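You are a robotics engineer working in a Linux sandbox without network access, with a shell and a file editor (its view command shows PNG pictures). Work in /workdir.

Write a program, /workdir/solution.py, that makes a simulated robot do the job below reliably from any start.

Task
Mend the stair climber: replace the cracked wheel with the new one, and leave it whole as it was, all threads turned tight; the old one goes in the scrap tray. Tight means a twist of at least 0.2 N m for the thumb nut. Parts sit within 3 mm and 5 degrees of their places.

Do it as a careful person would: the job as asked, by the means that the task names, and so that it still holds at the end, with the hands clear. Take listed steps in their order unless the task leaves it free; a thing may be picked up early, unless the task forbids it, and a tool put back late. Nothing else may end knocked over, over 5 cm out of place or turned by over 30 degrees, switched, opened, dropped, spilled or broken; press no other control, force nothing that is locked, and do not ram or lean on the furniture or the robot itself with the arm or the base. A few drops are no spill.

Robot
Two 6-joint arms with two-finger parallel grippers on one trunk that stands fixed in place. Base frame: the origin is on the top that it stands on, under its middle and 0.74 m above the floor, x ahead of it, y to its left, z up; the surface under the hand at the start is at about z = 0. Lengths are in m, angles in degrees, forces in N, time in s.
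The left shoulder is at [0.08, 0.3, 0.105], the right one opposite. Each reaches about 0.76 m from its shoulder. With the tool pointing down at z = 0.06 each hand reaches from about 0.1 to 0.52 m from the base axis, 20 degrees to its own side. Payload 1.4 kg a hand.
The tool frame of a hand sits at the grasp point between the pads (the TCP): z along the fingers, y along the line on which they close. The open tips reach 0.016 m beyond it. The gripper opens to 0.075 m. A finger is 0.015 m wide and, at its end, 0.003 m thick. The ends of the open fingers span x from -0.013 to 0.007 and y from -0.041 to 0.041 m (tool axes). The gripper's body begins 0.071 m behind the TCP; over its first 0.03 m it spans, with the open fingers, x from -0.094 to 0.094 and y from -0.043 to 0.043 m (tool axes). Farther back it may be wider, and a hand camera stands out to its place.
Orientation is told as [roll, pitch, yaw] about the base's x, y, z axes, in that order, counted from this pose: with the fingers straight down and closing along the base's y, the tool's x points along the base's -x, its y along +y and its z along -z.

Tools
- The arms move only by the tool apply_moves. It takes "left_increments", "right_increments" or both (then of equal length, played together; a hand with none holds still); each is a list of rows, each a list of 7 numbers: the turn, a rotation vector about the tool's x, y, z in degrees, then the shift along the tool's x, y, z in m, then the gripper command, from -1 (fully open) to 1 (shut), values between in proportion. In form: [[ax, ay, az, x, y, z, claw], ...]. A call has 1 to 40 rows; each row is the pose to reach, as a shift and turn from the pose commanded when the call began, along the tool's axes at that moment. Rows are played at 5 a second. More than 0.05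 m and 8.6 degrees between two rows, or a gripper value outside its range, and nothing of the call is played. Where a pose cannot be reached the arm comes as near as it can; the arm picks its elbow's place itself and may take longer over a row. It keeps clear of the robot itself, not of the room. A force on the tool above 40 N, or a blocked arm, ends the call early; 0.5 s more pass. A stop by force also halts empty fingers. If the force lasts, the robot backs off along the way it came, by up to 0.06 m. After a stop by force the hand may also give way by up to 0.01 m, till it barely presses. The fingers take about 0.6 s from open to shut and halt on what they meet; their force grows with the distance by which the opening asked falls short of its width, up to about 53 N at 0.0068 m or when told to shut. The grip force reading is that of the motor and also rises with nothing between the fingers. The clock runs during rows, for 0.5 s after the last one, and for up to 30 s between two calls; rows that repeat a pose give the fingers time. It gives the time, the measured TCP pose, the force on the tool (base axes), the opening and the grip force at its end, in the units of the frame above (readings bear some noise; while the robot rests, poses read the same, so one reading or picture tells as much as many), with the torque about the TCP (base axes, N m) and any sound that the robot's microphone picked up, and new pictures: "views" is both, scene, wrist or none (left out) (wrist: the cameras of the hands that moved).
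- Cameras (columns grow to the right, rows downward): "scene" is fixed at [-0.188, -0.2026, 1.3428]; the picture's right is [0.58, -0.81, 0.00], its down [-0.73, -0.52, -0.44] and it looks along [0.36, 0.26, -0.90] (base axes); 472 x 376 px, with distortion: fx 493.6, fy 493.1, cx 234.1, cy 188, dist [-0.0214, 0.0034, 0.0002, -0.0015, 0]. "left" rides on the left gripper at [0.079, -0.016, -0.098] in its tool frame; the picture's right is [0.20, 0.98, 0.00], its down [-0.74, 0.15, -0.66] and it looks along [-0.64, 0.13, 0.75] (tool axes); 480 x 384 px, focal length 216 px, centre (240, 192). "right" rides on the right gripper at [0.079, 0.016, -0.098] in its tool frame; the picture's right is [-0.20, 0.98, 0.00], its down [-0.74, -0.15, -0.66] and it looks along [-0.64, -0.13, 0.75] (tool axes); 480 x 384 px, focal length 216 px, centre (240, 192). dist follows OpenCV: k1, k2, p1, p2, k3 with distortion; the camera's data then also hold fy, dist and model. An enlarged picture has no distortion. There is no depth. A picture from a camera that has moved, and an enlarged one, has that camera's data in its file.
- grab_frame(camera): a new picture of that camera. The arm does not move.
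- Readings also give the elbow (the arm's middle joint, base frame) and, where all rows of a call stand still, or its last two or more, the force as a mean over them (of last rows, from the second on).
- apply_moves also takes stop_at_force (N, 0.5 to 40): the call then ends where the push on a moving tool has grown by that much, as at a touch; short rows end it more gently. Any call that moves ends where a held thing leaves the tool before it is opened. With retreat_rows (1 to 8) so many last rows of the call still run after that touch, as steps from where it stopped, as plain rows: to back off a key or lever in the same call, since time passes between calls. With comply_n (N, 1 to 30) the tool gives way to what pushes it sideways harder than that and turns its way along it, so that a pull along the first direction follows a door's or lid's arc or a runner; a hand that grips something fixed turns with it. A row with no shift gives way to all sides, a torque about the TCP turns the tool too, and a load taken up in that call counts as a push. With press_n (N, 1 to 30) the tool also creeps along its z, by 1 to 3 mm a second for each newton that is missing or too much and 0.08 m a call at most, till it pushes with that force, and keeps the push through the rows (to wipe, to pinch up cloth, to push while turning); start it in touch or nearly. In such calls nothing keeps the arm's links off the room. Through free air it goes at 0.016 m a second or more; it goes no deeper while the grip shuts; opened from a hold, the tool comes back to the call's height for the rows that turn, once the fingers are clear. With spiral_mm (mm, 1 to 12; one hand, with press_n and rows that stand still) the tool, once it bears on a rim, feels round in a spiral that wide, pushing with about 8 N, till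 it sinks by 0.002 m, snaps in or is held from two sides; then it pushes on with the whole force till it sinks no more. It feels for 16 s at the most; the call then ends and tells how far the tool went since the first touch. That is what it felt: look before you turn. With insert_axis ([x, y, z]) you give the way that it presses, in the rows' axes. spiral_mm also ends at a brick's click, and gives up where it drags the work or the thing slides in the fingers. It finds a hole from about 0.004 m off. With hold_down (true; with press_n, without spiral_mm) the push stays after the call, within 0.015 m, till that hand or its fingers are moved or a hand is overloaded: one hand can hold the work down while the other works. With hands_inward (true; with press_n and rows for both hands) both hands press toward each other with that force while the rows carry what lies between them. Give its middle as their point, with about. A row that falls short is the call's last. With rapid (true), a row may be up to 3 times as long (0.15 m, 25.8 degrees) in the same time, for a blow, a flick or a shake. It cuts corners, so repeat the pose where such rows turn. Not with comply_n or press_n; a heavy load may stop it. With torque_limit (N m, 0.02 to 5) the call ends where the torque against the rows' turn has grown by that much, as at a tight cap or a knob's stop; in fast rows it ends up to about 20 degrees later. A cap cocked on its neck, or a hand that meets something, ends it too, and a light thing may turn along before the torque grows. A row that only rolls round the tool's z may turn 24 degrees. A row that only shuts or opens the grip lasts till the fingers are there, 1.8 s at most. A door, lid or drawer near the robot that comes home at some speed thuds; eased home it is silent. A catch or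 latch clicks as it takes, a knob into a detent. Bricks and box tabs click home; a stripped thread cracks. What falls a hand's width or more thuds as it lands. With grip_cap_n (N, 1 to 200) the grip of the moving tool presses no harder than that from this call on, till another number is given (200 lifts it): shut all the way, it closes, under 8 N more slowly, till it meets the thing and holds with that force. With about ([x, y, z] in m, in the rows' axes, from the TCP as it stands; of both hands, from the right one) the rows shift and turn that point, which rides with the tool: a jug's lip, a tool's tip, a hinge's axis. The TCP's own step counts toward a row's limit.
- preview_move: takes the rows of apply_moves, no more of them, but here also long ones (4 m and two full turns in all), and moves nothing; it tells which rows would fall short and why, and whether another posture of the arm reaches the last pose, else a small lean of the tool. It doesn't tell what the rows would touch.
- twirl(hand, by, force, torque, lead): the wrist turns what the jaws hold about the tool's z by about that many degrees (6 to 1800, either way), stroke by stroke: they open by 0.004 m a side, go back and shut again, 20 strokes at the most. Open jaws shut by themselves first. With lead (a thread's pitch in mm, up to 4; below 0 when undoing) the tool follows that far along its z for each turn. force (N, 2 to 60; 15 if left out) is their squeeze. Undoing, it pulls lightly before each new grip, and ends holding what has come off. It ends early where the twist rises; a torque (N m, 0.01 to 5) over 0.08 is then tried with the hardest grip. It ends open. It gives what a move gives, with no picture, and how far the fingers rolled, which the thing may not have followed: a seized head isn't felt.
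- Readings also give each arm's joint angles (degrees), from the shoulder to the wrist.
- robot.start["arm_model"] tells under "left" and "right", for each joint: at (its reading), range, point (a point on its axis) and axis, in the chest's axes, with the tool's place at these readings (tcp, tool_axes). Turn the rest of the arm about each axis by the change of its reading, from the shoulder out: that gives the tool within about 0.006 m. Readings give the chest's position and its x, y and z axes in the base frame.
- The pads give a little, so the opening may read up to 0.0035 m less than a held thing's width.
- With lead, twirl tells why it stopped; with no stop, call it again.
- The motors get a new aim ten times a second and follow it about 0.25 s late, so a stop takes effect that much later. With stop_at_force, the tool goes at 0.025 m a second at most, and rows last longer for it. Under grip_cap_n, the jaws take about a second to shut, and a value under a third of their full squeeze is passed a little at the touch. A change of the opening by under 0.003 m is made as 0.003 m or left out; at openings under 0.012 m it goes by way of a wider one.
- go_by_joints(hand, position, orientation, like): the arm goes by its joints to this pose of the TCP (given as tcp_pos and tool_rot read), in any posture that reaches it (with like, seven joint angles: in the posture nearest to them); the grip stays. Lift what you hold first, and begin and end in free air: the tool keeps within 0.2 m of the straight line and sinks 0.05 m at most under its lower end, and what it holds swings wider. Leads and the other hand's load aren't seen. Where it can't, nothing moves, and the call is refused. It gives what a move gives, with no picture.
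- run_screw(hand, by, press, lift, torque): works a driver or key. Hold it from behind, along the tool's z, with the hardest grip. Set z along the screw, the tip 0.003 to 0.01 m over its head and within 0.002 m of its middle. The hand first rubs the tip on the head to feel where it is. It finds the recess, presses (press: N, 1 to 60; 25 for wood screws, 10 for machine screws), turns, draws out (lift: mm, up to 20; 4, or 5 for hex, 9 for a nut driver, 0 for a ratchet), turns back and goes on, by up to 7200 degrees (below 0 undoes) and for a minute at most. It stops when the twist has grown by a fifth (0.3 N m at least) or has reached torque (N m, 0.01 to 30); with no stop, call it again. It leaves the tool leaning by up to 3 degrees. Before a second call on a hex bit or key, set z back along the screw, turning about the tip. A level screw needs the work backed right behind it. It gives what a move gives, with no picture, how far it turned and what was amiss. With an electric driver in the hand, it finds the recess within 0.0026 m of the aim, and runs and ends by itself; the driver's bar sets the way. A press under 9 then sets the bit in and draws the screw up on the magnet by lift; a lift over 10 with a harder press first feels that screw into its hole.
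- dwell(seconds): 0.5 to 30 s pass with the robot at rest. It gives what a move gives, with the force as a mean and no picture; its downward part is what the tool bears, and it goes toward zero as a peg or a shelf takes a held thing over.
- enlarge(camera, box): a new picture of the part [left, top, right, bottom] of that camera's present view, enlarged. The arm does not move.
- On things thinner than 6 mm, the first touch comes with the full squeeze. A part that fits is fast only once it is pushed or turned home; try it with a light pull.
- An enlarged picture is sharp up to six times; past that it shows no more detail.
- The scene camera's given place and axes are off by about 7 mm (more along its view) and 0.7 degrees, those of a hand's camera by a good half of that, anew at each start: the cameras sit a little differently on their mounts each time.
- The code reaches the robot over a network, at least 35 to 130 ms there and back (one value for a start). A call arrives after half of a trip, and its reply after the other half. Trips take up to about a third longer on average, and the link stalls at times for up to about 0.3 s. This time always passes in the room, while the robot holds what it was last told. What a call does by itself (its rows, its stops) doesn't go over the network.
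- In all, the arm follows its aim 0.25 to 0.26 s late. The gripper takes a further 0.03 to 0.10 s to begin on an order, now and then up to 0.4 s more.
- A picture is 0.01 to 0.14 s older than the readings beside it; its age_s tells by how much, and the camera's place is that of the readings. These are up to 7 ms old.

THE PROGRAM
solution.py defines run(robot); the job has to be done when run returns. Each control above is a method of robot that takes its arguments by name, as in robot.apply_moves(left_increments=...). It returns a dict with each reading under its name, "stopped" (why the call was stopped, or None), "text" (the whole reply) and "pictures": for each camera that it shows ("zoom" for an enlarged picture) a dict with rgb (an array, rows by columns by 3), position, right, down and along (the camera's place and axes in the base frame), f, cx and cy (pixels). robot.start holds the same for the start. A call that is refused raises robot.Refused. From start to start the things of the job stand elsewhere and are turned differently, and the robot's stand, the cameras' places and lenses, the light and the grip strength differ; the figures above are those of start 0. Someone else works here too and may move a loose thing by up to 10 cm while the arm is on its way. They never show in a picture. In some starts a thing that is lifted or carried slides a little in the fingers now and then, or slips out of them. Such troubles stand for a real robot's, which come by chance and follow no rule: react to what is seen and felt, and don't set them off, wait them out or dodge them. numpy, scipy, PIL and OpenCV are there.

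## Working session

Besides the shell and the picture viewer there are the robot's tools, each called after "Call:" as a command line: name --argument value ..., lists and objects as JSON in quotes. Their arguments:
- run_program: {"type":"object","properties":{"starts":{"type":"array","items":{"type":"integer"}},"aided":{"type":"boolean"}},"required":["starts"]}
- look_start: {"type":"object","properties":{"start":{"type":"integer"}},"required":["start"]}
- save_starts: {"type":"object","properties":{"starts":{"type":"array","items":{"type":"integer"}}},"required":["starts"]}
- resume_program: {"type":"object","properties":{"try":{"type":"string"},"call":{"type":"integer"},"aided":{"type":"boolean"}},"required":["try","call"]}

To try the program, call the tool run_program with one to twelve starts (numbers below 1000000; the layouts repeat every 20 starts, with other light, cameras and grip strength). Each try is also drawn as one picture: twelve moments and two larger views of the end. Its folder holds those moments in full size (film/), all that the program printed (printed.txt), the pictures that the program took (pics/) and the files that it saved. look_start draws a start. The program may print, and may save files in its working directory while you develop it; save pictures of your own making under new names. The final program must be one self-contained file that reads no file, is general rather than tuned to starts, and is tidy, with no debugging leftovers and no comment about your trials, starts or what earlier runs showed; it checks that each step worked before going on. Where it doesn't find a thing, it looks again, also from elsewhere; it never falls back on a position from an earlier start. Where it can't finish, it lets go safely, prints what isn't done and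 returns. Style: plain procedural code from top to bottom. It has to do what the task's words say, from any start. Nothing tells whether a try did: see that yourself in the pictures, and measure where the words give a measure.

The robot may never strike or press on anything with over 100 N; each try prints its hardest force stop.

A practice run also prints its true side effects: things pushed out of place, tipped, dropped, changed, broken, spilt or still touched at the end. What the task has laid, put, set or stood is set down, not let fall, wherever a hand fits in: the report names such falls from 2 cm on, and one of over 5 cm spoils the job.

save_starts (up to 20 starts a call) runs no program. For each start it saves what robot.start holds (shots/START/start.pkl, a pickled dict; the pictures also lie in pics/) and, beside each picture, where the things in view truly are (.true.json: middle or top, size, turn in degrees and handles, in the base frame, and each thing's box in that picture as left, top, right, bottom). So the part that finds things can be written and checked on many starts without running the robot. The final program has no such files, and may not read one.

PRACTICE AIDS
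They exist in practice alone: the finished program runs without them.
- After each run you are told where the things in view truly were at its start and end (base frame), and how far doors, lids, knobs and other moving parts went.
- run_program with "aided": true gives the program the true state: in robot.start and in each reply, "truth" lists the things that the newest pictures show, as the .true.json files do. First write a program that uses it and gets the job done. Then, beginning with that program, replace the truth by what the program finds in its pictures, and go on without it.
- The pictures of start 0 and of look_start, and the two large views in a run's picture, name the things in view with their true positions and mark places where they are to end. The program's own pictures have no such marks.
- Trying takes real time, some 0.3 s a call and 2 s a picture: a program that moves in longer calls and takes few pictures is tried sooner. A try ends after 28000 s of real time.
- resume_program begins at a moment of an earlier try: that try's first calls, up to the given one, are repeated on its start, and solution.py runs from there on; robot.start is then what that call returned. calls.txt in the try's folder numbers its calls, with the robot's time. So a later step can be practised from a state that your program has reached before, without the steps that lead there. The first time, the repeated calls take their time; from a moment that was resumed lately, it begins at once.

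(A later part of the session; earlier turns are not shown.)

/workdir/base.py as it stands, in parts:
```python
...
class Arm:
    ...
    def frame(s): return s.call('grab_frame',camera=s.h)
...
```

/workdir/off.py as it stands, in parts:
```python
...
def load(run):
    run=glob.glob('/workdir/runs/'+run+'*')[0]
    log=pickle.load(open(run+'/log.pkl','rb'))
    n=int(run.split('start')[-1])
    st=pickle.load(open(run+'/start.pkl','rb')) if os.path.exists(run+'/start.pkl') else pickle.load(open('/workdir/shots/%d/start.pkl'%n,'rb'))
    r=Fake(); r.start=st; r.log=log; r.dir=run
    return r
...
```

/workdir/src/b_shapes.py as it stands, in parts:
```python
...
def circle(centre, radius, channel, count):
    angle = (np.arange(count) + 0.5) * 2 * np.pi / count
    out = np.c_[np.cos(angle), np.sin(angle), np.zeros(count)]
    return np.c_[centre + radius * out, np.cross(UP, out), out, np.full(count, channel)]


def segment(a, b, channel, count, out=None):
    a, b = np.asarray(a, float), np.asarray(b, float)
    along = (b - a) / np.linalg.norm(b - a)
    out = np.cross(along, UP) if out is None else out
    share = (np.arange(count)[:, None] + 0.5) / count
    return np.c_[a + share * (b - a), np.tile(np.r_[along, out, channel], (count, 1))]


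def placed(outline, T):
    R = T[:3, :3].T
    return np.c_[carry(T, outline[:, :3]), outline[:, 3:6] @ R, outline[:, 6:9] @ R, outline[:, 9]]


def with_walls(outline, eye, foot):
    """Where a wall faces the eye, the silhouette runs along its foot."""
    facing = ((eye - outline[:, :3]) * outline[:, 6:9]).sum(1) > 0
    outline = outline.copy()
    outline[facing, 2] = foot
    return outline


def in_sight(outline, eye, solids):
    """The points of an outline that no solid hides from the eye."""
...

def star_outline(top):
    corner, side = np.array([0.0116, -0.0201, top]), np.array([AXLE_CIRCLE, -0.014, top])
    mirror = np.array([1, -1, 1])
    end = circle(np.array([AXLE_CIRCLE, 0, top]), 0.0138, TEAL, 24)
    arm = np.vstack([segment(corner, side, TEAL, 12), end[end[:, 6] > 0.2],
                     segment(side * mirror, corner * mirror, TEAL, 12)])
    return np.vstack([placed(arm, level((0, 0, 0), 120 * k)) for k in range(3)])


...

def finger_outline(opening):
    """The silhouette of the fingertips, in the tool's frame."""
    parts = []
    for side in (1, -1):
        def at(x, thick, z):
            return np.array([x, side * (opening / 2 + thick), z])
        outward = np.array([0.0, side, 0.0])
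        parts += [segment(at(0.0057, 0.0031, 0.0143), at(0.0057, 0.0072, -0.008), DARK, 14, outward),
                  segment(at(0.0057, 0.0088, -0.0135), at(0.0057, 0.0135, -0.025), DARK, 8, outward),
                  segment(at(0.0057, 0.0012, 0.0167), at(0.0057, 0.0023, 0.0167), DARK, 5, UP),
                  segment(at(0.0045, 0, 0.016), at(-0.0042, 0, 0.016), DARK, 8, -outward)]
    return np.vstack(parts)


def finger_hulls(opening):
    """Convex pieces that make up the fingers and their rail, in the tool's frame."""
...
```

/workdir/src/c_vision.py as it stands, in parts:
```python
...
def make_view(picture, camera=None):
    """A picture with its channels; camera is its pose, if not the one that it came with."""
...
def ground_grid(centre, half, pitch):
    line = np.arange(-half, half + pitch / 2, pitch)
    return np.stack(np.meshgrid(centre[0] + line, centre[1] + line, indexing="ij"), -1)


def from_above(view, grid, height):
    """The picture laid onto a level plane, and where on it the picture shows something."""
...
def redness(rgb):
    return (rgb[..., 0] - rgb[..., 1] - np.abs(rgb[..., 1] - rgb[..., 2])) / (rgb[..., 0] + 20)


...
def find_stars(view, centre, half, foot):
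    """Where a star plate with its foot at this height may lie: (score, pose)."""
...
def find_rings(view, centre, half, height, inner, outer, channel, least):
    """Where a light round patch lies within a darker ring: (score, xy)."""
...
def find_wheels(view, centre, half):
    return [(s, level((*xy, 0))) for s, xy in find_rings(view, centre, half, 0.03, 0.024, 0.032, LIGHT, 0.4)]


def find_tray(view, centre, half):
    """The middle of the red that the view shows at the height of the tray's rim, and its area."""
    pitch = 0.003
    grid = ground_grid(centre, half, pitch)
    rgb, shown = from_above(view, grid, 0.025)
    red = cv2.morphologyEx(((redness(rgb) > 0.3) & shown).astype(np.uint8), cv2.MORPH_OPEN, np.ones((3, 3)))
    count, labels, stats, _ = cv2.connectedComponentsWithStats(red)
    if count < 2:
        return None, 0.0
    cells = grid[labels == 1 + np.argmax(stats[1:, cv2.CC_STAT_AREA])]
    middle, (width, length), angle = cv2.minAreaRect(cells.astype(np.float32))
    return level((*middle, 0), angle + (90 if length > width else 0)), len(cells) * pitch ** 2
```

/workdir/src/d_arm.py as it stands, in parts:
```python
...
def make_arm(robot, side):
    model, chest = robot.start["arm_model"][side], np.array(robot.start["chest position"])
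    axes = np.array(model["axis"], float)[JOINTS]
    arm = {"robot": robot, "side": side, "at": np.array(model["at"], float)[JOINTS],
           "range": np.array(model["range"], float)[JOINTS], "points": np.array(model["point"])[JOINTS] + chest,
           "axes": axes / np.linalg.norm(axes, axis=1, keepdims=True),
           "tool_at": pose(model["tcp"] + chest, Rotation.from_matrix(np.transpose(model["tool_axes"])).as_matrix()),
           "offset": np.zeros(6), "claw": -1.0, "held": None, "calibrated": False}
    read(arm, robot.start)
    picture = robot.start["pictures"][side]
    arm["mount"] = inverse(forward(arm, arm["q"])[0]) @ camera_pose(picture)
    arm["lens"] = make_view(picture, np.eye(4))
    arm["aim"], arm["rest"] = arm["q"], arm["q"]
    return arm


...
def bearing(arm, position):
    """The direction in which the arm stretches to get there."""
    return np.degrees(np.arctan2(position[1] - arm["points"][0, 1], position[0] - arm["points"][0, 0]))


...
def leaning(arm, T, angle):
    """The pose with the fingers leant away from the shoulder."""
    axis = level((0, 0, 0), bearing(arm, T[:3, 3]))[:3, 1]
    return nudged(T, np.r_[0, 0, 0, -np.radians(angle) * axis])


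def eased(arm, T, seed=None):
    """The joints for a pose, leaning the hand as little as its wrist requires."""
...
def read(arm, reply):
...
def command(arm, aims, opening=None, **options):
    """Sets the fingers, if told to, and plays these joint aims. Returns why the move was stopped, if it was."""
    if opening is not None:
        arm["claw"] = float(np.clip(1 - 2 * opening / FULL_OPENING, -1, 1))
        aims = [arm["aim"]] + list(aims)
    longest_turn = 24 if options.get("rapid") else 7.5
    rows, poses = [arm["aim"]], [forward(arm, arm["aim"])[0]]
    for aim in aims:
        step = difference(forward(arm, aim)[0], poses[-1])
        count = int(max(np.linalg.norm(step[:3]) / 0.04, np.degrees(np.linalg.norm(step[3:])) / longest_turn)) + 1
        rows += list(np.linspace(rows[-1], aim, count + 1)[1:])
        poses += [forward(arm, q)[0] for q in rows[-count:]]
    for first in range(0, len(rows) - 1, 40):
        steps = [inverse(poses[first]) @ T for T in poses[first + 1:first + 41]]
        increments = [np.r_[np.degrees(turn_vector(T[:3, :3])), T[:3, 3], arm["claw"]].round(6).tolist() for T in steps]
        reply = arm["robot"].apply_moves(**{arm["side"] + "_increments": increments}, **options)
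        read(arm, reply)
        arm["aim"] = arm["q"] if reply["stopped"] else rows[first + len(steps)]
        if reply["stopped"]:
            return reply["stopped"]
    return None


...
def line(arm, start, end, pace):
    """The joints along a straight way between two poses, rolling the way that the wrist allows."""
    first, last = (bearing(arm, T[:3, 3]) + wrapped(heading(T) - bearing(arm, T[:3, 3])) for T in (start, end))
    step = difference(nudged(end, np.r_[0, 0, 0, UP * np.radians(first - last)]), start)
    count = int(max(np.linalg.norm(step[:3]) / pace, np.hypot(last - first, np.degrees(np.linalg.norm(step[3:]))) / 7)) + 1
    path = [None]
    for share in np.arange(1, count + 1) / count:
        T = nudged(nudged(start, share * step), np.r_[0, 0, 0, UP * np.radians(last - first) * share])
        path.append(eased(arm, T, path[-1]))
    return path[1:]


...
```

Call:
run_program --starts '[4,0]' --aided true

```text
start 4: the program ran to its end; ended at 194 s after 81 calls; force stops 0; side effects: sw nut is still touched; picture: runs/015_start4/film.png
truly, at the start (base frame, m): wheel middle [0.275, -0.266, 0.02], turned 58.0 degrees; wheel middle [0.389, -0.09, 0.045], turned -90.0 degrees; wheel middle [0.308, -0.043, 0.045], turned -90.0 degrees; star plate middle [0.348, -0.09, 0.08], turned -90.0 degrees; thumb nut middle [0.389, -0.09, 0.078], turned -90.0 degrees; thumb nut middle [0.308, -0.043, 0.078], turned -90.0 degrees; thumb nut middle [0.308, -0.137, 0.078], turned -90.0 degrees; cracked wheel middle [0.308, -0.137, 0.045], turned -90.0 degrees; scrap tray top [0.33, -0.425, 0.004], turned -90.0 degrees; scrap tray middle [0.33, -0.425, 0.018], turned -90.0 degrees; stock carton middle [0.475, 0.475, 0.025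], turned -91.0 degrees; stock carton middle [0.285, 0.475, 0.025], turned -89.0 degrees; leaflet middle [0.59, -0.049, 0.133], turned -76.0 degrees; stock carton middle [0.665, 0.475, 0.025], turned -89.0 degrees; stock carton middle [0.475, -0.655, 0.025], turned -89.0 degrees; stock carton middle [0.285, -0.655, 0.025], turned -91.0 degrees
truly, at the end (base frame, m): wheel middle [0.275, -0.266, 0.02], turned 58.0 degrees; wheel middle [0.389, -0.09, 0.045], turned -90.0 degrees; wheel middle [0.308, -0.043, 0.045], turned -90.0 degrees; star plate middle [0.349, -0.09, 0.08], turned -90.0 degrees; thumb nut middle [0.389, -0.09, 0.078], turned -90.0 degrees; thumb nut middle [0.308, -0.043, 0.078], turned -90.0 degrees; thumb nut middle [0.308, -0.137, 0.085], turned -19.0 degrees; cracked wheel middle [0.308, -0.137, 0.045], turned -90.0 degrees; scrap tray top [0.33, -0.425, 0.004], turned -90.0 degrees; stock carton middle [0.475, 0.475, 0.025], turned -91.0 degrees; stock carton middle [0.285, 0.475, 0.025], turned -89.0 degrees; leaflet middle [0.59, -0.049, 0.133], turned -76.0 degrees; scrap tray middle [0.33, -0.425, 0.018], turned -90.0 degrees; stock carton middle [0.665, 0.475, 0.025], turned -89.0 degrees
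ol [ 296.49 -142.27   98.23] yaw 145.8 lean 2.5 w 24.1 F [-1.7, -1.3, 7.3] M [0.0, 0.08, 0.05] g 52.0 aim-q [-0.08  2.76 -1.02  1.37 -0.65 -0.47] t 138.7
[58 t205] nut at [ 1.48 -2.65  9.03] [([0.31, -0.14, 0.088], -21.0, 4)]
[59 t208] [([0.308, -0.141, 0.088], -21.0, 3)]
[61 t211]   fit support 0.84 [-0.13 -0.69  0.34] [ 0.09  0.21 -0.05]
[62 t212]   fit support 0.83 [-0.42  0.44  0.07] [-0.04  0.04 -0.  ]
[65 t220]   fit support 0.84 [0.6  0.24 0.54] [-0.19 -0.38  0.08]
[67 t222]   fit support 0.80 [0.15 0.24 0.39] [ 0.07 -0.03  0.  ]
[67 t222] pressed tool [ 293.71 -140.35   98.09] yaw 146.5 lean 0.5 w 24.1 F [1.7, 0.8, 5.7] M [-0.01, 0.08, 0.03] g 51.5 aim-q [ 0.26  0.21  0.86 -0.98  0.2   0.6 ] t 148.4
[67 t222] PUT [-0.  0.  0.] g [-0.8  -0.82 18.91] nut at [-2.38 -0.24  8.17] [([0.307, -0.138, 0.087], -20.0, 2)]
['the right tool went since the first touch: [0.0014, 0.0014, -0.0037]', 'chest position: [-0.0, -0.0001, 0.1052]', 'chest axes: [[1.0, 0.0, 0.0001], [0.0, 1.0, -0.0001], [-0.0001, 0.0001, 1.0]]']
[69 t253]   fit support 0.81 [ 1.32 -2.43 -0.28] [-0.13  0.06 -0.33]
[69 t253] spiral tool [ 295.13 -138.93   94.37] yaw 146.1 lean 0.7 w 24.1 F [1.7, 6.2, 9.1] M [-0.66, 0.61, -0.26] g 51.7 aim-q [ 0.8   0.3  -0.11  0.59  0.35  0.42] t 165.3
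[69 t253] nut at [-0.81  1.41  4.46] [([0.308, -0.137, 0.084], -20.0, 0)]
[70 t256] [([0.308, -0.137, 0.084], -20.0, 0)]
[72 t260]   fit support 0.85 [-1.63 -1.6  -0.22] [-0.25  0.31  0.04]
[73 t261]   fit support 0.92 [0.25 0.02 1.75] [ 0.04  0.11 -0.  ]
[76 t270]   fit support 0.82 [0.36 3.55 0.25] [ 0.27 -0.34  0.23]
[78 t274]   fit support 0.85 [-0.35  0.27 -0.05] [0.03 0.07 0.17]
[78 t274] pressed tool [ 295.15 -140.65   97.57] yaw 146.4 lean 0.6 w 24.1 F [0.1, -0.7, 5.7] M [0.0, 0.1, -0.03] g 51.9 aim-q [ 0.32  0.99  1.17 -1.46  0.18 -0.37] t 175.7
[78 t274] PUT [0. 0. 0.] g [ 0.43 -0.1  17.25] nut at [-0.36 -1.87  9.33] [([0.308, -0.139, 0.088], -20.0, 3)]
['the right tool went since the first touch: [-0.0009, 0.0022, -0.0022]', 'chest position: [-0.0, -0.0001, 0.1052]', 'chest axes: [[1.0, 0.0, 0.0001], [0.0, 1.0, 0.0], [-0.0001, 0.0, 1.0]]']
[80 t305]   fit support 0.78 [ 0.66 -0.71 -1.03] [ 0.28  0.3  -0.4 ]
[80 t305] spiral tool [ 294.23 -138.49   95.38] yaw 147.7 lean 3.9 w 24.1 F [-3.4, -0.8, 9.7] M [-0.01, 0.08, -0.03] g 51.7 aim-q [-1.38  2.82 -2.    2.09 -2.34 -1.16] t 192.5
[80 t305] nut at [-0.16  0.16  7.2 ] [([0.308, -0.137, 0.085], -19.0, 6)]
[81 t308] [([0.308, -0.137, 0.085], -19.0, 5)]

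start 0: the program ran to its end; ended at 204 s after 82 calls; force stops 0; side effects: sw nut is still touched; picture: runs/015_start0/film.png
truly, at the start (base frame, m): wheel middle [0.15, 0.097, 0.02], turned 31.0 degrees; wheel middle [0.389, 0.21, 0.045], turned -90.0 degrees; wheel middle [0.308, 0.257, 0.045], turned -90.0 degrees; star plate middle [0.348, 0.21, 0.08], turned -90.0 degrees; thumb nut middle [0.389, 0.21, 0.078], turned -90.0 degrees; thumb nut middle [0.308, 0.257, 0.078], turned -90.0 degrees; thumb nut middle [0.308, 0.163, 0.078], turned -90.0 degrees; cracked wheel middle [0.308, 0.163, 0.045], turned -90.0 degrees; scrap tray top [0.33, -0.125, 0.004], turned -90.0 degrees; stock carton middle [0.475, -0.355, 0.025], turned -89.0 degrees; stock carton middle [0.285, -0.355, 0.025], turned -91.0 degrees; scrap tray middle [0.33, -0.125, 0.018], turned -90.0 degrees; stock carton middle [0.665, -0.355, 0.025], turned -91.0 degrees; leaflet middle [0.645, 0.123, 0.133], turned -91.0 degrees
truly, at the end (base frame, m): wheel middle [0.15, 0.097, 0.02], turned 31.0 degrees; wheel middle [0.389, 0.21, 0.045], turned -90.0 degrees; wheel middle [0.308, 0.257, 0.045], turned -90.0 degrees; star plate middle [0.349, 0.21, 0.08], turned -90.0 degrees; thumb nut middle [0.389, 0.21, 0.078], turned -90.0 degrees; thumb nut middle [0.308, 0.257, 0.078], turned -90.0 degrees; thumb nut middle [0.308, 0.163, 0.084], turned -23.0 degrees; cracked wheel middle [0.308, 0.163, 0.045], turned -90.0 degrees; scrap tray top [0.33, -0.125, 0.004], turned -90.0 degrees; stock carton middle [0.475, -0.355, 0.025], turned -89.0 degrees; stock carton middle [0.285, -0.355, 0.025], turned -91.0 degrees; scrap tray middle [0.33, -0.125, 0.018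], turned -90.0 degrees; stock carton middle [0.665, -0.355, 0.025], turned -91.0 degrees; leaflet middle [0.645, 0.123, 0.133], turned -91.0 degrees
.17  0.18]
[59 t212] spiral tool [289.8  152.93  99.11] yaw 80.2 lean 3.6 w 24.6 F [-0.4, -0.2, 6.6] M [0.07, 0.07, 0.03] g 52.0 aim-q [-0.46  2.39 -1.69  1.97 -0.13 -0.36] t 145.5
[59 t212] nut at [ 1.01 -2.82  9.32] [([0.308, 0.16, 0.088], -21.0, 4)]
[60 t215] [([0.301, 0.163, 0.087], -21.0, 3)]
[62 t218]   fit support 0.75 [ 0.42  3.   -0.5 ] [ 0.69  0.06 -0.13]
[63 t218]   fit support 0.88 [-0.24  1.95 -0.64] [-0.02  0.02  0.  ]
[66 t227]   fit support 0.72 [ 0.57 -3.06  0.35] [-0.25 -0.2  -0.25]
[68 t231]   fit support 0.76 [-0.56 -0.51 -0.1 ] [-0.    0.01  0.02]
[68 t231] pressed tool [287.09 157.31  98.9 ] yaw 80.1 lean 0.5 w 24.6 F [0.3, 2.0, 4.2] M [0.04, 0.06, -0.03] g 51.9 aim-q [ 0.52  0.77  1.22 -1.47 -0.02  0.62] t 156.3
[68 t231] PUT [-0.  0.  0.] g [-2.1  -0.12 19.63] nut at [-2.75  2.68  8.27] [([0.305, 0.165, 0.087], -21.0, 1)]
['the left tool went since the first touch: [0.0001, -0.0008, -0.0002]', 'chest position: [0.0002, -0.0001, 0.105]', 'chest axes: [[1.0, 0.0, 0.0001], [0.0, 1.0, 0.0], [-0.0001, 0.0, 1.0]]']
[70 t260]   fit support 0.73 [-0.38 -0.06  0.06] [-0.22  0.11 -0.06]
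[70 t260] spiral tool [287.18 156.56  98.73] yaw 80.4 lean 1.6 w 24.6 F [0.5, 1.6, 6.7] M [0.07, 0.03, 0.01] g 52.9 aim-q [ 0.17  2.6  -0.49  0.37 -0.39  0.09] t 173.5
[70 t260] nut at [-1.96  1.87  8.12] [([0.305, 0.164, 0.087], -21.0, 2)]
[71 t262] [([0.3, 0.166, 0.087], -21.0, 1)]
[73 t266]   fit support 0.76 [ 0.7   2.65 -0.39] [ 0.23 -0.11  0.15]
[74 t267]   fit support 0.92 [-0.15  1.53  0.  ] [0.04 0.01 0.  ]
[77 t276]   fit support 0.73 [-0.24 -3.56  0.34] [-0.2   0.03 -0.07]
[79 t280]   fit support 0.71 [-0.45 -0.14  0.15] [ 0.04 -0.01 -0.02]
[79 t280] pressed tool [290.14 155.53  96.97] yaw 80.1 lean 0.2 w 24.5 F [-0.7, 0.5, 1.9] M [0.07, 0.02, -0.01] g 53.1 aim-q [ 0.29  0.77  0.97 -0.83 -0.72  0.43] t 184.3
[79 t280] PUT [0. 0. 0.] g [-1.33 -0.24 19.01] nut at [0.42 0.09 6.97] [([0.308, 0.163, 0.086], -21.0, 1)]
['the left tool went since the first touch: [0.0001, -0.0001, -0.0008]', 'chest position: [0.0002, -0.0001, 0.105]', 'chest axes: [[1.0, 0.0, 0.0001], [0.0, 1.0, 0.0], [-0.0001, 0.0, 1.0]]']
[81 t311]   fit support 0.74 [ 0.09 -0.54 -0.48] [-0.01 -0.05 -0.11]
[81 t311] spiral tool [290.21 155.68  95.16] yaw 81.0 lean 1.0 w 24.4 F [-0.1, 5.9, 6.5] M [-0.1, -0.09, 0.05] g 51.5 aim-q [-0.13  0.25  1.04 -1.   -1.21 -0.75] t 202.0
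[81 t311] nut at [0.33 0.48 5.17] [([0.308, 0.163, 0.084], -23.0, 0)]
[82 t313] [([0.308, 0.163, 0.084], -23.0, 0)]
```

```bash
cd /workdir; for s in 4 0; do grep -v "fit support" runs/015_start$s/printed.txt | sed -n '7,60p' | cut -c1-260; done
```

```text
[6 t7] -77.69502283176178 146.30497716823822
[10 t14] miss [ 0.97 -0.91  0.7 ]
[13 t26] miss [-0.85  1.47 -0.35]
[16 t39] miss [-0.19  0.4   0.41]
[19 t51] miss [-0.33 -0.33 -0.74]
[22 t61] miss [0.52 1.01 0.17]
[25 t70] miss [-0.09 -0.43  1.  ]
[28 t78] miss [ 0.37 -0.06 -0.61]
[31 t86] miss [ 0.17 -0.55  0.1 ]
[34 t94] miss [-0.    0.67  0.3 ]
[37 t102] miss [-0.42 -0.57 -0.41]
[38 t106] free tool [ 297.79 -141.27  101.41] yaw 144.8 lean 0.1 w 24.3 F [2.2, 2.6, 0.3] M [0.02, -0.01, -0.03] g 52.2 aim-q [ 0.22 -0.92  0.77  0.84 -0.06 -1.47] t 87.4
[38 t106] [([0.31, -0.14, 0.09], -24.0, 1)] 9 [ 1.84 -2.15 11.41]
[38 t106] CHECKPOINT free call 38
[45 t119] pressed tool [ 296.24 -138.69   98.3 ] yaw 146.6 lean 0.5 w 24.3 F [-0.8, -0.7, 2.9] M [0.02, 0.02, 0.01] g 52.1 aim-q [ 0.16  0.77  1.33 -1.37  0.39  0.03] t 93.5
[45 t119] PUT [0. 0. 0.] g [ 0.5  -0.24 18.52] nut at [0.82 0.2  8.77] [([0.309, -0.137, 0.087], -22.0, 1)]
['the right tool went since the first touch: [-0.0001, -0.0001, -0.0008]', 'chest position: [-0.0, -0.0001, 0.1052]', 'chest axes: [[1.0, 0.0, 0.0001], [0.0, 1.0, 0.0], [-0.0001, 0.0, 1.0]]']
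[47 t153] spiral tool [ 295.18 -138.94   95.16] yaw 146.2 lean 0.8 w 24.2 F [-0.6, 0.2, 7.6] M [0.01, 0.18, 0.03] g 51.9 aim-q [-0.3   1.33 -0.13  0.15 -0.03 -0.81] t 111.0
[47 t153] nut at [ 0.02 -0.02  5.64] [([0.308, -0.137, 0.084], -21.0, 0)]
[48 t156] [([0.308, -0.137, 0.084], -21.0, 0)]
[56 t175] pressed tool [ 296.89 -142.11   98.37] yaw 146.1 lean 0.5 w 24.1 F [-0.7, -2.4, 3.2] M [0.0, 0.01, 0.01] g 52.1 aim-q [ 0.44  1.05  1.06 -0.93  0.1   0.39] t 121.0
[56 t175] PUT [ 0. -0.  0.] g [-0.05 -0.38 18.23] nut at [ 1.24 -2.73  9.14] [([0.31, -0.14, 0.088], -20.0, 2)]
['the right tool went since the first touch: [-0.0003, -0.0003, -0.0001]', 'chest position: [-0.0, -0.0001, 0.1052]', 'chest axes: [[1.0, 0.0, 0.0001], [0.0, 1.0, 0.0], [-0.0001, 0.0, 1.0]]']
[58 t205] spiral tool [ 296.49 -142.27   98.23] yaw 145.8 lean 2.5 w 24.1 F [-1.7, -1.3, 7.3] M [0.0, 0.08, 0.05] g 52.0 aim-q [-0.08  2.76 -1.02  1.37 -0.65 -0.47] t 138.7
[58 t205] nut at [ 1.48 -2.65  9.03] [([0.31, -0.14, 0.088], -21.0, 4)]
[59 t208] [([0.308, -0.141, 0.088], -21.0, 3)]
[67 t222] pressed tool [ 293.71 -140.35   98.09] yaw 146.5 lean 0.5 w 24.1 F [1.7, 0.8, 5.7] M [-0.01, 0.08, 0.03] g 51.5 aim-q [ 0.26  0.21  0.86 -0.98  0.2   0.6 ] t 148.4
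[67 t222] PUT [-0.  0.  0.] g [-0.8  -0.82 18.91] nut at [-2.38 -0.24  8.17] [([0.307, -0.138, 0.087], -20.0, 2)]
['the right tool went since the first touch: [0.0014, 0.0014, -0.0037]', 'chest position: [-0.0, -0.0001, 0.1052]', 'chest axes: [[1.0, 0.0, 0.0001], [0.0, 1.0, -0.0001], [-0.0001, 0.0001, 1.0]]']
[69 t253] spiral tool [ 295.13 -138.93   94.37] yaw 146.1 lean 0.7 w 24.1 F [1.7, 6.2, 9.1] M [-0.66, 0.61, -0.26] g 51.7 aim-q [ 0.8   0.3  -0.11  0.59  0.35  0.42] t 165.3
[69 t253] nut at [-0.81  1.41  4.46] [([0.308, -0.137, 0.084], -20.0, 0)]
[70 t256] [([0.308, -0.137, 0.084], -20.0, 0)]
[78 t274] pressed tool [ 295.15 -140.65   97.57] yaw 146.4 lean 0.6 w 24.1 F [0.1, -0.7, 5.7] M [0.0, 0.1, -0.03] g 51.9 aim-q [ 0.32  0.99  1.17 -1.46  0.18 -0.37] t 175.7
[78 t274] PUT [0. 0. 0.] g [ 0.43 -0.1  17.25] nut at [-0.36 -1.87  9.33] [([0.308, -0.139, 0.088], -20.0, 3)]
['the right tool went since the first touch: [-0.0009, 0.0022, -0.0022]', 'chest position: [-0.0, -0.0001, 0.1052]', 'chest axes: [[1.0, 0.0, 0.0001], [0.0, 1.0, 0.0], [-0.0001, 0.0, 1.0]]']
[80 t305] spiral tool [ 294.23 -138.49   95.38] yaw 147.7 lean 3.9 w 24.1 F [-3.4, -0.8, 9.7] M [-0.01, 0.08, -0.03] g 51.7 aim-q [-1.38  2.82 -2.    2.09 -2.34 -1.16] t 192.5
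[80 t305] nut at [-0.16  0.16  7.2 ] [([0.308, -0.137, 0.085], -19.0, 6)]
[81 t308] [([0.308, -0.137, 0.085], -19.0, 5)]
[6 t7] -143.90309635450146 80.09690364549853
[10 t15] miss [ 0.04 -0.45 -0.71]
[13 t28] miss [-1.28  0.61  0.41]
[16 t41] miss [ 0.04  0.93 -0.44]
[19 t52] miss [-0.6   1.66 -0.25]
[22 t63] miss [0.06 2.2  0.7 ]
[25 t72] miss [-1.74  1.8  -0.59]
[28 t81] miss [-1.16  0.92 -0.27]
[31 t90] miss [-0.24  2.15  1.09]
[34 t98] miss [1.13 1.33 1.13]
[37 t107] miss [-0.05  1.58  0.13]
[38 t113] free tool [287.63 152.6   99.97] yaw 78.1 lean 0.4 w 24.8 F [2.1, -0.2, 0.9] M [-0.03, 0.02, 0.0] g 53.2 aim-q [-0.49 -1.11  0.65  0.66  0.57  1.63] t 89.9
[38 t113] [([0.298, 0.16, 0.089], -21.0, 1)] 9 [-2.52 -4.15  9.97]
[38 t113] CHECKPOINT free call 38
[46 t130] pressed tool [290.65 155.71  97.84] yaw 80.2 lean 0.4 w 24.8 F [0.1, 1.2, 1.9] M [0.04, 0.02, -0.01] g 52.9 aim-q [ 0.52  0.91  0.59 -0.84  0.18  0.68] t 99.2
[46 t130] PUT [0. 0. 0.] g [-1.83  0.27 20.15] nut at [0.39 0.83 6.7 ] [([0.308, 0.163, 0.086], -19.0, 2)]
['the left tool went since the first touch: [0.0, -0.0001, -0.0007]', 'chest position: [0.0002, -0.0001, 0.105]', 'chest axes: [[1.0, 0.0, 0.0001], [0.0, 1.0, 0.0], [-0.0001, 0.0, 1.0]]']
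[48 t162] spiral tool [290.29 155.63  95.91] yaw 80.5 lean 1.3 w 24.6 F [-0.6, 4.4, 7.4] M [-0.11, -0.18, -0.04] g 52.6 aim-q [-0.06  0.38  0.72 -1.06 -0.39 -0.36] t 116.8
[48 t162] nut at [-0.15  1.04  4.79] [([0.308, 0.163, 0.084], -20.0, 0)]
[49 t165] [([0.308, 0.163, 0.084], -21.0, 0)]
[57 t182] pressed tool [289.6  153.74  99.04] yaw 79.9 lean 0.4 w 24.6 F [2.4, -0.2, 2.4] M [-0.08, 0.05, -0.02] g 52.8 aim-q [ 0.24 -0.37  0.96 -0.88  0.81  0.86] t 127.6
[57 t182] PUT [ 0. -0.  0.] g [-1.07 -0.   18.84] nut at [-0.26 -2.04  9.2 ] [([0.307, 0.161, 0.088], -21.0, 2)]
['the left tool went since the first touch: [0.0001, -0.0008, 0.0001]', 'chest position: [0.0002, -0.0001, 0.105]', 'chest axes: [[1.0, 0.0, 0.0001], [0.0, 1.0, 0.0], [-0.0001, 0.0, 1.0]]']
[59 t212] spiral tool [289.8  152.93  99.11] yaw 80.2 lean 3.6 w 24.6 F [-0.4, -0.2, 6.6] M [0.07, 0.07, 0.03] g 52.0 aim-q [-0.46  2.39 -1.69  1.97 -0.13 -0.36] t 145.5
[59 t212] nut at [ 1.01 -2.82  9.32] [([0.308, 0.16, 0.088], -21.0, 4)]
[60 t215] [([0.301, 0.163, 0.087], -21.0, 3)]
[68 t231] pressed tool [287.09 157.31  98.9 ] yaw 80.1 lean 0.5 w 24.6 F [0.3, 2.0, 4.2] M [0.04, 0.06, -0.03] g 51.9 aim-q [ 0.52  0.77  1.22 -1.47 -0.02  0.62] t 156.3
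[68 t231] PUT [-0.  0.  0.] g [-2.1  -0.12 19.63] nut at [-2.75  2.68  8.27] [([0.305, 0.165, 0.087], -21.0, 1)]
['the left tool went since the first touch: [0.0001, -0.0008, -0.0002]', 'chest position: [0.0002, -0.0001, 0.105]', 'chest axes: [[1.0, 0.0, 0.0001], [0.0, 1.0, 0.0], [-0.0001, 0.0, 1.0]]']
[70 t260] spiral tool [287.18 156.56  98.73] yaw 80.4 lean 1.6 w 24.6 F [0.5, 1.6, 6.7] M [0.07, 0.03, 0.01] g 52.9 aim-q [ 0.17  2.6  -0.49  0.37 -0.39  0.09] t 173.5
[70 t260] nut at [-1.96  1.87  8.12] [([0.305, 0.164, 0.087], -21.0, 2)]
[71 t262] [([0.3, 0.166, 0.087], -21.0, 1)]
[79 t280] pressed tool [290.14 155.53  96.97] yaw 80.1 lean 0.2 w 24.5 F [-0.7, 0.5, 1.9] M [0.07, 0.02, -0.01] g 53.1 aim-q [ 0.29  0.77  0.97 -0.83 -0.72  0.43] t 184.3
[79 t280] PUT [0. 0. 0.] g [-1.33 -0.24 19.01] nut at [0.42 0.09 6.97] [([0.308, 0.163, 0.086], -21.0, 1)]
['the left tool went since the first touch: [0.0001, -0.0001, -0.0008]', 'chest position: [0.0002, -0.0001, 0.105]', 'chest axes: [[1.0, 0.0, 0.0001], [0.0, 1.0, 0.0], [-0.0001, 0.0, 1.0]]']
[81 t311] spiral tool [290.21 155.68  95.16] yaw 81.0 lean 1.0 w 24.4 F [-0.1, 5.9, 6.5] M [-0.1, -0.09, 0.05] g 51.5 aim-q [-0.13  0.25  1.04 -1.   -1.21 -0.75] t 202.0
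[81 t311] nut at [0.33 0.48 5.17] [([0.308, 0.163, 0.084], -23.0, 0)]
[82 t313] [([0.308, 0.163, 0.084], -23.0, 0)]
```

```bash
cd /workdir && cat > src/a_head.py <<'EOF'
"""Mend the stair climber: change its cracked wheel and close it up again.

Poses are 4 x 4 matrices. The arm's readings are off by millimetres and degrees, so the hand's
camera measures each part by fitting its outline, and the arm is steered by those measurements.
"""
import cv2
import numpy as np
from scipy.ndimage import distance_transform_edt, map_coordinates
from scipy.spatial.transform import Rotation

# The climber (m). Its frame lies on the bench under its middle, x toward the front axle.
# A part's frame lies in the middle of its foot.
AXLE_CIRCLE = 0.054
WHEEL_SEAT, PLATE_SEAT, NUT_SEAT, STUD_TOP = 0.025, 0.066, 0.071, 0.080
THREAD_PITCH, THREAD_LENGTH = 0.001, 0.006

# The edges that the cameras see.
BOARD = {"back": -0.065, "front": 0.085, "side": 0.085, "top": 0.018, "foot": 0.0}
STAR = {"corner": 0.0232, "side": 0.014, "end": 0.0138, "top": 0.0044, "foot": 0.0009,
        "hole": 0.0057, "boss": 0.027, "lower": 0.0185}
WHEEL = {"rim": 0.0281, "rim height": 0.0303, "bore": 0.0053, "hub": 0.040}
NUT = {"ring": 0.00545, "ring height": 0.015, "radius": 0.0125, "lobe": 0.0005, "top": 0.0137, "foot": 0.0003}
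TRAY = {"length": 0.16, "width": 0.12, "rim": 0.035, "floor": 0.004}

# For each kind of part: its size, its width where it is gripped, and the TCP's height over its foot.
KINDS = {"nut": {"radius": 0.014, "height": 0.015, "width": 0.0245, "grip": 0.019},
         "plate": {"radius": 0.068, "height": 0.027, "width": 0.029, "grip": 0.025},
         "wheel": {"radius": 0.038, "height": 0.040, "width": 0.023, "grip": 0.0475}}

# The hand and the arm.
TIP = 0.016  # the fingertips reach this far beyond the TCP
FULL_OPENING, FINGER_ROOM = 0.075, 0.018
JOINTS = [0, 1, 3, 4, 5, 6]  # of the seven joint readings, the ones that exist
LAG = np.array([0.4, 0.9, 0.8, 0.65, 0.6, 0.55])  # degrees by which friction holds each joint back
DOWN = np.diag([-1.0, 1.0, -1.0])
UP = np.array([0.0, 0.0, 1.0])

# Picture channels; each outline names the one that is higher inside it than outside.
LIGHT, DARK, TEAL, WOOD, WARM, RED = range(6)


class Trouble(Exception):
    """A step can't be finished."""


class Slipped(Exception):
    """The held part has left the fingers."""


# ---------------------------------------------------------------- geometry

def pose(position=(0, 0, 0), rotation=None):
    T = np.eye(4)
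    T[:3, 3] = position
    if rotation is not None:
        T[:3, :3] = rotation
    return T


def turn(vector):
    """Rotation matrix of a rotation vector in radians."""
    return cv2.Rodrigues(np.asarray(vector, float))[0]


def turn_vector(rotation):
    return Rotation.from_matrix(rotation).as_rotvec()


def level(position, yaw=0.0):
    return pose(position, turn(UP * np.radians(yaw)))


def toward(yaw):
    return np.array([np.cos(np.radians(yaw)), np.sin(np.radians(yaw)), 0.0])


def hand_down(position, yaw):
    return level(position, yaw) @ pose(rotation=DOWN)


def raised(T, height):
    return pose((0, 0, height)) @ T


def inverse(T):
    return pose(-T[:3, :3].T @ T[:3, 3], T[:3, :3].T)


def carry(T, points):
    return np.asarray(points) @ T[:3, :3].T + T[:3, 3]


def difference(A, B):
    """Shift and turn, in base axes, that take pose B to pose A."""
    return np.r_[A[:3, 3] - B[:3, 3], turn_vector(A[:3, :3] @ B[:3, :3].T)]


def nudged(T, step):
    return pose(T[:3, 3] + step[:3], turn(step[3:]) @ T[:3, :3])


def spun(T, angle):
    return nudged(T, np.r_[0, 0, 0, UP * np.radians(angle)])


def heading(T):
    return np.degrees(np.arctan2(-T[0, 1], T[1, 1]))


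def lean(T):
    return np.degrees(np.arccos(min(1.0, abs(T[2, 2]))))


def wrapped(angle, period=360.0):
    return (angle + period / 2) % period - period / 2


def distance(a, b):
    return float(np.hypot(a[0] - b[0], a[1] - b[1]))


AXLES = [toward(120 * k) * AXLE_CIRCLE for k in range(3)]
EOF
python3 - <<'P'
s=open('/workdir/src/b_shapes.py').read()
a=s.index('def star_outline'); b=s.index('def finger_outline')
new='''def solids_of(kind, T):
    x, y, foot = T[:3, 3]
    if kind == "nut":
        return [[x, y, 0.0137, foot, foot + 0.015]]
    if kind == "wheel":
        return [[x, y, 0.039, foot + 0.003, foot + 0.028], [x, y, 0.013, foot, foot + 0.040]]
    arms = [[*carry(T, axle * t)[:2], 0.0235 - 0.009 * t, foot, foot + 0.005]
            for axle in AXLES for t in np.linspace(0.15, 1, 6)]
    return arms + [[x, y, 0.016, foot, foot + 0.027]]


def star_outline(top):
    corner, side = toward(-60) * STAR["corner"] + UP * top, np.array([AXLE_CIRCLE, -STAR["side"], top])
    mirror = np.array([1, -1, 1])
    end = circle(AXLES[0] + UP * top, STAR["end"], TEAL, 24)
    arm = np.vstack([segment(corner, side, TEAL, 12), end[end[:, 6] > 0.2],
                     segment(side * mirror, corner * mirror, TEAL, 12)])
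    return np.vstack([placed(arm, level((0, 0, 0), 120 * k)) for k in range(3)])


def plate_outline(eye):
    rim = in_sight(with_walls(star_outline(STAR["top"]), eye, STAR["foot"]), eye, [[0, 0, 0.016, 0, STAR["boss"]]])
    return np.vstack([rim, circle(UP * STAR["boss"], STAR["hole"], DARK, 20)])


def rim_outline(eye):
    return in_sight(circle(UP * WHEEL["rim height"], WHEEL["rim"], LIGHT, 48), eye, [[0, 0, 0.013, 0, WHEEL["hub"]]])


def wheel_outline(eye):
    return np.vstack([rim_outline(eye), circle(UP * WHEEL["hub"], WHEEL["bore"], DARK, 16)])


def ring_outline(eye):
    return circle(UP * NUT["ring height"], NUT["ring"], WARM, 24)


def nut_outline(eye):
    """The brass ring and the silhouette of the twelve lobes."""
    lobes = circle(UP * NUT["top"], 1.0, DARK, 96)
    angle = np.arctan2(lobes[:, 1], lobes[:, 0])[:, None]
    along, out = lobes[:, 3:6].copy(), lobes[:, 6:9].copy()
    slope = -12 * NUT["lobe"] * np.sin(12 * angle) / NUT["radius"]
    lobes[:, :2] *= NUT["radius"] + NUT["lobe"] * np.cos(12 * angle)
    lobes[:, 3:9] = np.c_[along + slope * out, out - slope * along]
    facing = out[:, :2] @ eye[:2] - NUT["radius"]
    lobes[facing > 0, 2] = NUT["foot"]
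    return np.vstack([ring_outline(eye), lobes[abs(facing) > 0.45 * np.hypot(*eye[:2])]])


def tray_outline(eye):
    x, y = TRAY["length"] / 2, TRAY["width"] / 2
    corners = np.array([(-x, -y, TRAY["rim"]), (x, -y, TRAY["rim"]), (x, y, TRAY["rim"]), (-x, y, TRAY["rim"])])
    return with_walls(np.vstack([segment(corners[k - 1], corners[k], RED, 24)[2:-2] for k in range(4)]), eye, 0.0)


LOOSE_OUTLINES = {"nut": nut_outline, "wheel": wheel_outline, "plate": plate_outline}
MOUNTED_OUTLINES = {"nut": ring_outline, "wheel": rim_outline, "plate": plate_outline}


def mounted(job):
    return [part for part in job["parts"] if part["place"] == "climber"]


def climber_solids(job, but=None):
    studs = [[*axle[:2], 0.005, 0.02, STUD_TOP] for axle in AXLES]
    return studs + [solid for part in mounted(job) if part is not but for solid in solids_of(part["kind"], part["seat"])]


def climber_outline(eye, job):
    """The outline of the board and of the parts that sit in their seats now."""
    corners = [(BOARD[end], side * BOARD["side"], BOARD["top"])
               for end, side in (("back", -1), ("front", -1), ("front", 1), ("back", 1))]
    base = with_walls(np.vstack([segment(corners[k - 1], corners[k], WOOD, 20) for k in range(4)]), eye, BOARD["foot"])
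    if job["plate"]["place"] != "climber":
        star = with_walls(star_outline(STAR["top"]), eye, STAR["foot"])
        base = np.vstack([base, placed(star, pose(UP * STAR["lower"]))])
    pieces = [in_sight(base, eye, climber_solids(job))]
    for part in mounted(job):
        if part["seated"]:
            own = MOUNTED_OUTLINES[part["kind"]](carry(inverse(part["seat"]), eye))
            pieces.append(in_sight(placed(own, part["seat"]), eye, climber_solids(job, but=part)))
    return np.vstack(pieces)


'''
s=s[:a]+new+s[b:]
s+='''

def hull_of(solid):
    x, y, radius, foot, top = solid
    return np.vstack([circle(np.array([x, y, z]), radius * 1.04, 0, 12)[:, :3] for z in (foot, top)])


def hand_points(opening):
    """Points over the underside of the fingers, the gripper's body and the camera, in the tool's frame."""
    fingers = [hull[:4] + share * (hull[4:] - hull[:4]) for hull in finger_hulls(opening)[:-1] for share in (0, 0.5)]
    body = [(x, y, -0.058 if x < 0 else -0.071) for x in np.linspace(-0.094, 0.094, 9) for y in (-0.05, -0.02, 0.02, 0.05)]
    return np.vstack(fingers + [body])
'''
open('/workdir/src/b_shapes.py','w').write(s)

s=open('/workdir/src/c_vision.py').read()
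s=s.replace('''    return [(s, level((*xy, 0))) for s, xy in find_rings(view, centre, half, 0.03, 0.024, 0.032, LIGHT, 0.4)]
''','''    return [(s, level((*xy, 0))) for s, xy in find_rings(view, centre, half, 0.03, 0.024, 0.032, LIGHT, 0.4)]


def find_parts(view, kind, centre, half):
    """Where a part of this kind may lie on the bench, best first."""
    if kind == "plate":
        return [T for _, T in find_stars(view, centre, half, 0.0)]
    if kind == "wheel":
        return [T for _, T in find_wheels(view, centre, half)]
    return [level((*xy, 0)) for _, xy in find_rings(view, centre, half, 0.015, 0.0044, 0.009, WARM, 0.3)]


def bare_bench(view, grid):
    """Where the view shows the bench's own colour, and where it shows anything at all."""
    rgb, shown = from_above(view, grid, 0.0)
    light = rgb.mean(-1) + 1
    hue = rgb / light[..., None]
    warm = shown & (hue[..., 0] - hue[..., 2] > 0.08) & (redness(rgb) < 0.1)
    if warm.sum() < 20:
        return np.zeros_like(shown), shown
    like = np.linalg.norm(hue - np.median(hue[warm], axis=0), axis=-1) < 0.085
    return shown & like & (light > 0.45 * np.median(light[warm])), shown
''')
open('/workdir/src/c_vision.py','w').write(s)

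s=open('/workdir/src/d_arm.py').read()
s=s.replace('''    step = difference(nudged(end, np.r_[0, 0, 0, UP * np.radians(first - last)]), start)''','''    step = difference(spun(end, first - last), start)''')
s=s.replace('''        T = nudged(nudged(start, share * step), np.r_[0, 0, 0, UP * np.radians(last - first) * share])
        path.append(eased(arm, T, path[-1]))''','''        path.append(eased(arm, spun(nudged(start, share * step), share * (last - first)), path[-1]))''')
s=s.replace('''    axis = level((0, 0, 0), bearing(arm, T[:3, 3]))[:3, 1]
    return nudged(T, np.r_[0, 0, 0, -np.radians(angle) * axis])''','''    return nudged(T, np.r_[0, 0, 0, np.radians(angle) * toward(bearing(arm, T[:3, 3]) - 90)])''')
s=s.replace('''        if reply["stopped"]:
            return reply["stopped"]
    return None
''','''        if arm["held"] and arm["opening"] < KINDS[arm["held"]["kind"]]["width"] - 0.008:
            raise Slipped
        if reply["stopped"]:
            return reply["stopped"]
    return None
''')
s=s.replace('"held": None, "calibrated": False}','"held": None, "grasp": None, "calibrated": False}')
open('/workdir/src/d_arm.py','w').write(s)
P
cat > t.py <<'EOF'
from off import *
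ims=[]
for i in range(20):
    st=pickle.load(open('shots/%d/start.pkl'%i,'rb')); v=make_view(st['pictures']['scene'])
    star=find_stars(v,(0.3,0),0.45,PLATE_SEAT)[0][1]
    g=ground_grid(star[:2,3],0.36,0.005); b,sh=bare_bench(v,g); rgb,_=from_above(v,g,0)
    im=np.clip(rgb,0,255).astype(np.uint8)[...,::-1].copy(); im[b]=im[b]//2+np.array([0,110,0],np.uint8)
    im=cv2.resize(im[::-1,::-1],(300,300),interpolation=cv2.INTER_NEAREST); cv2.putText(im,str(i),(4,18),0,0.6,(0,255,255),2); ims.append(im)
cv2.imwrite('tmp/m.png',np.vstack([np.hstack(ims[i:i+5]) for i in range(0,20,5)]))
EOF
python3 t.py
```

```text
(no output)
```

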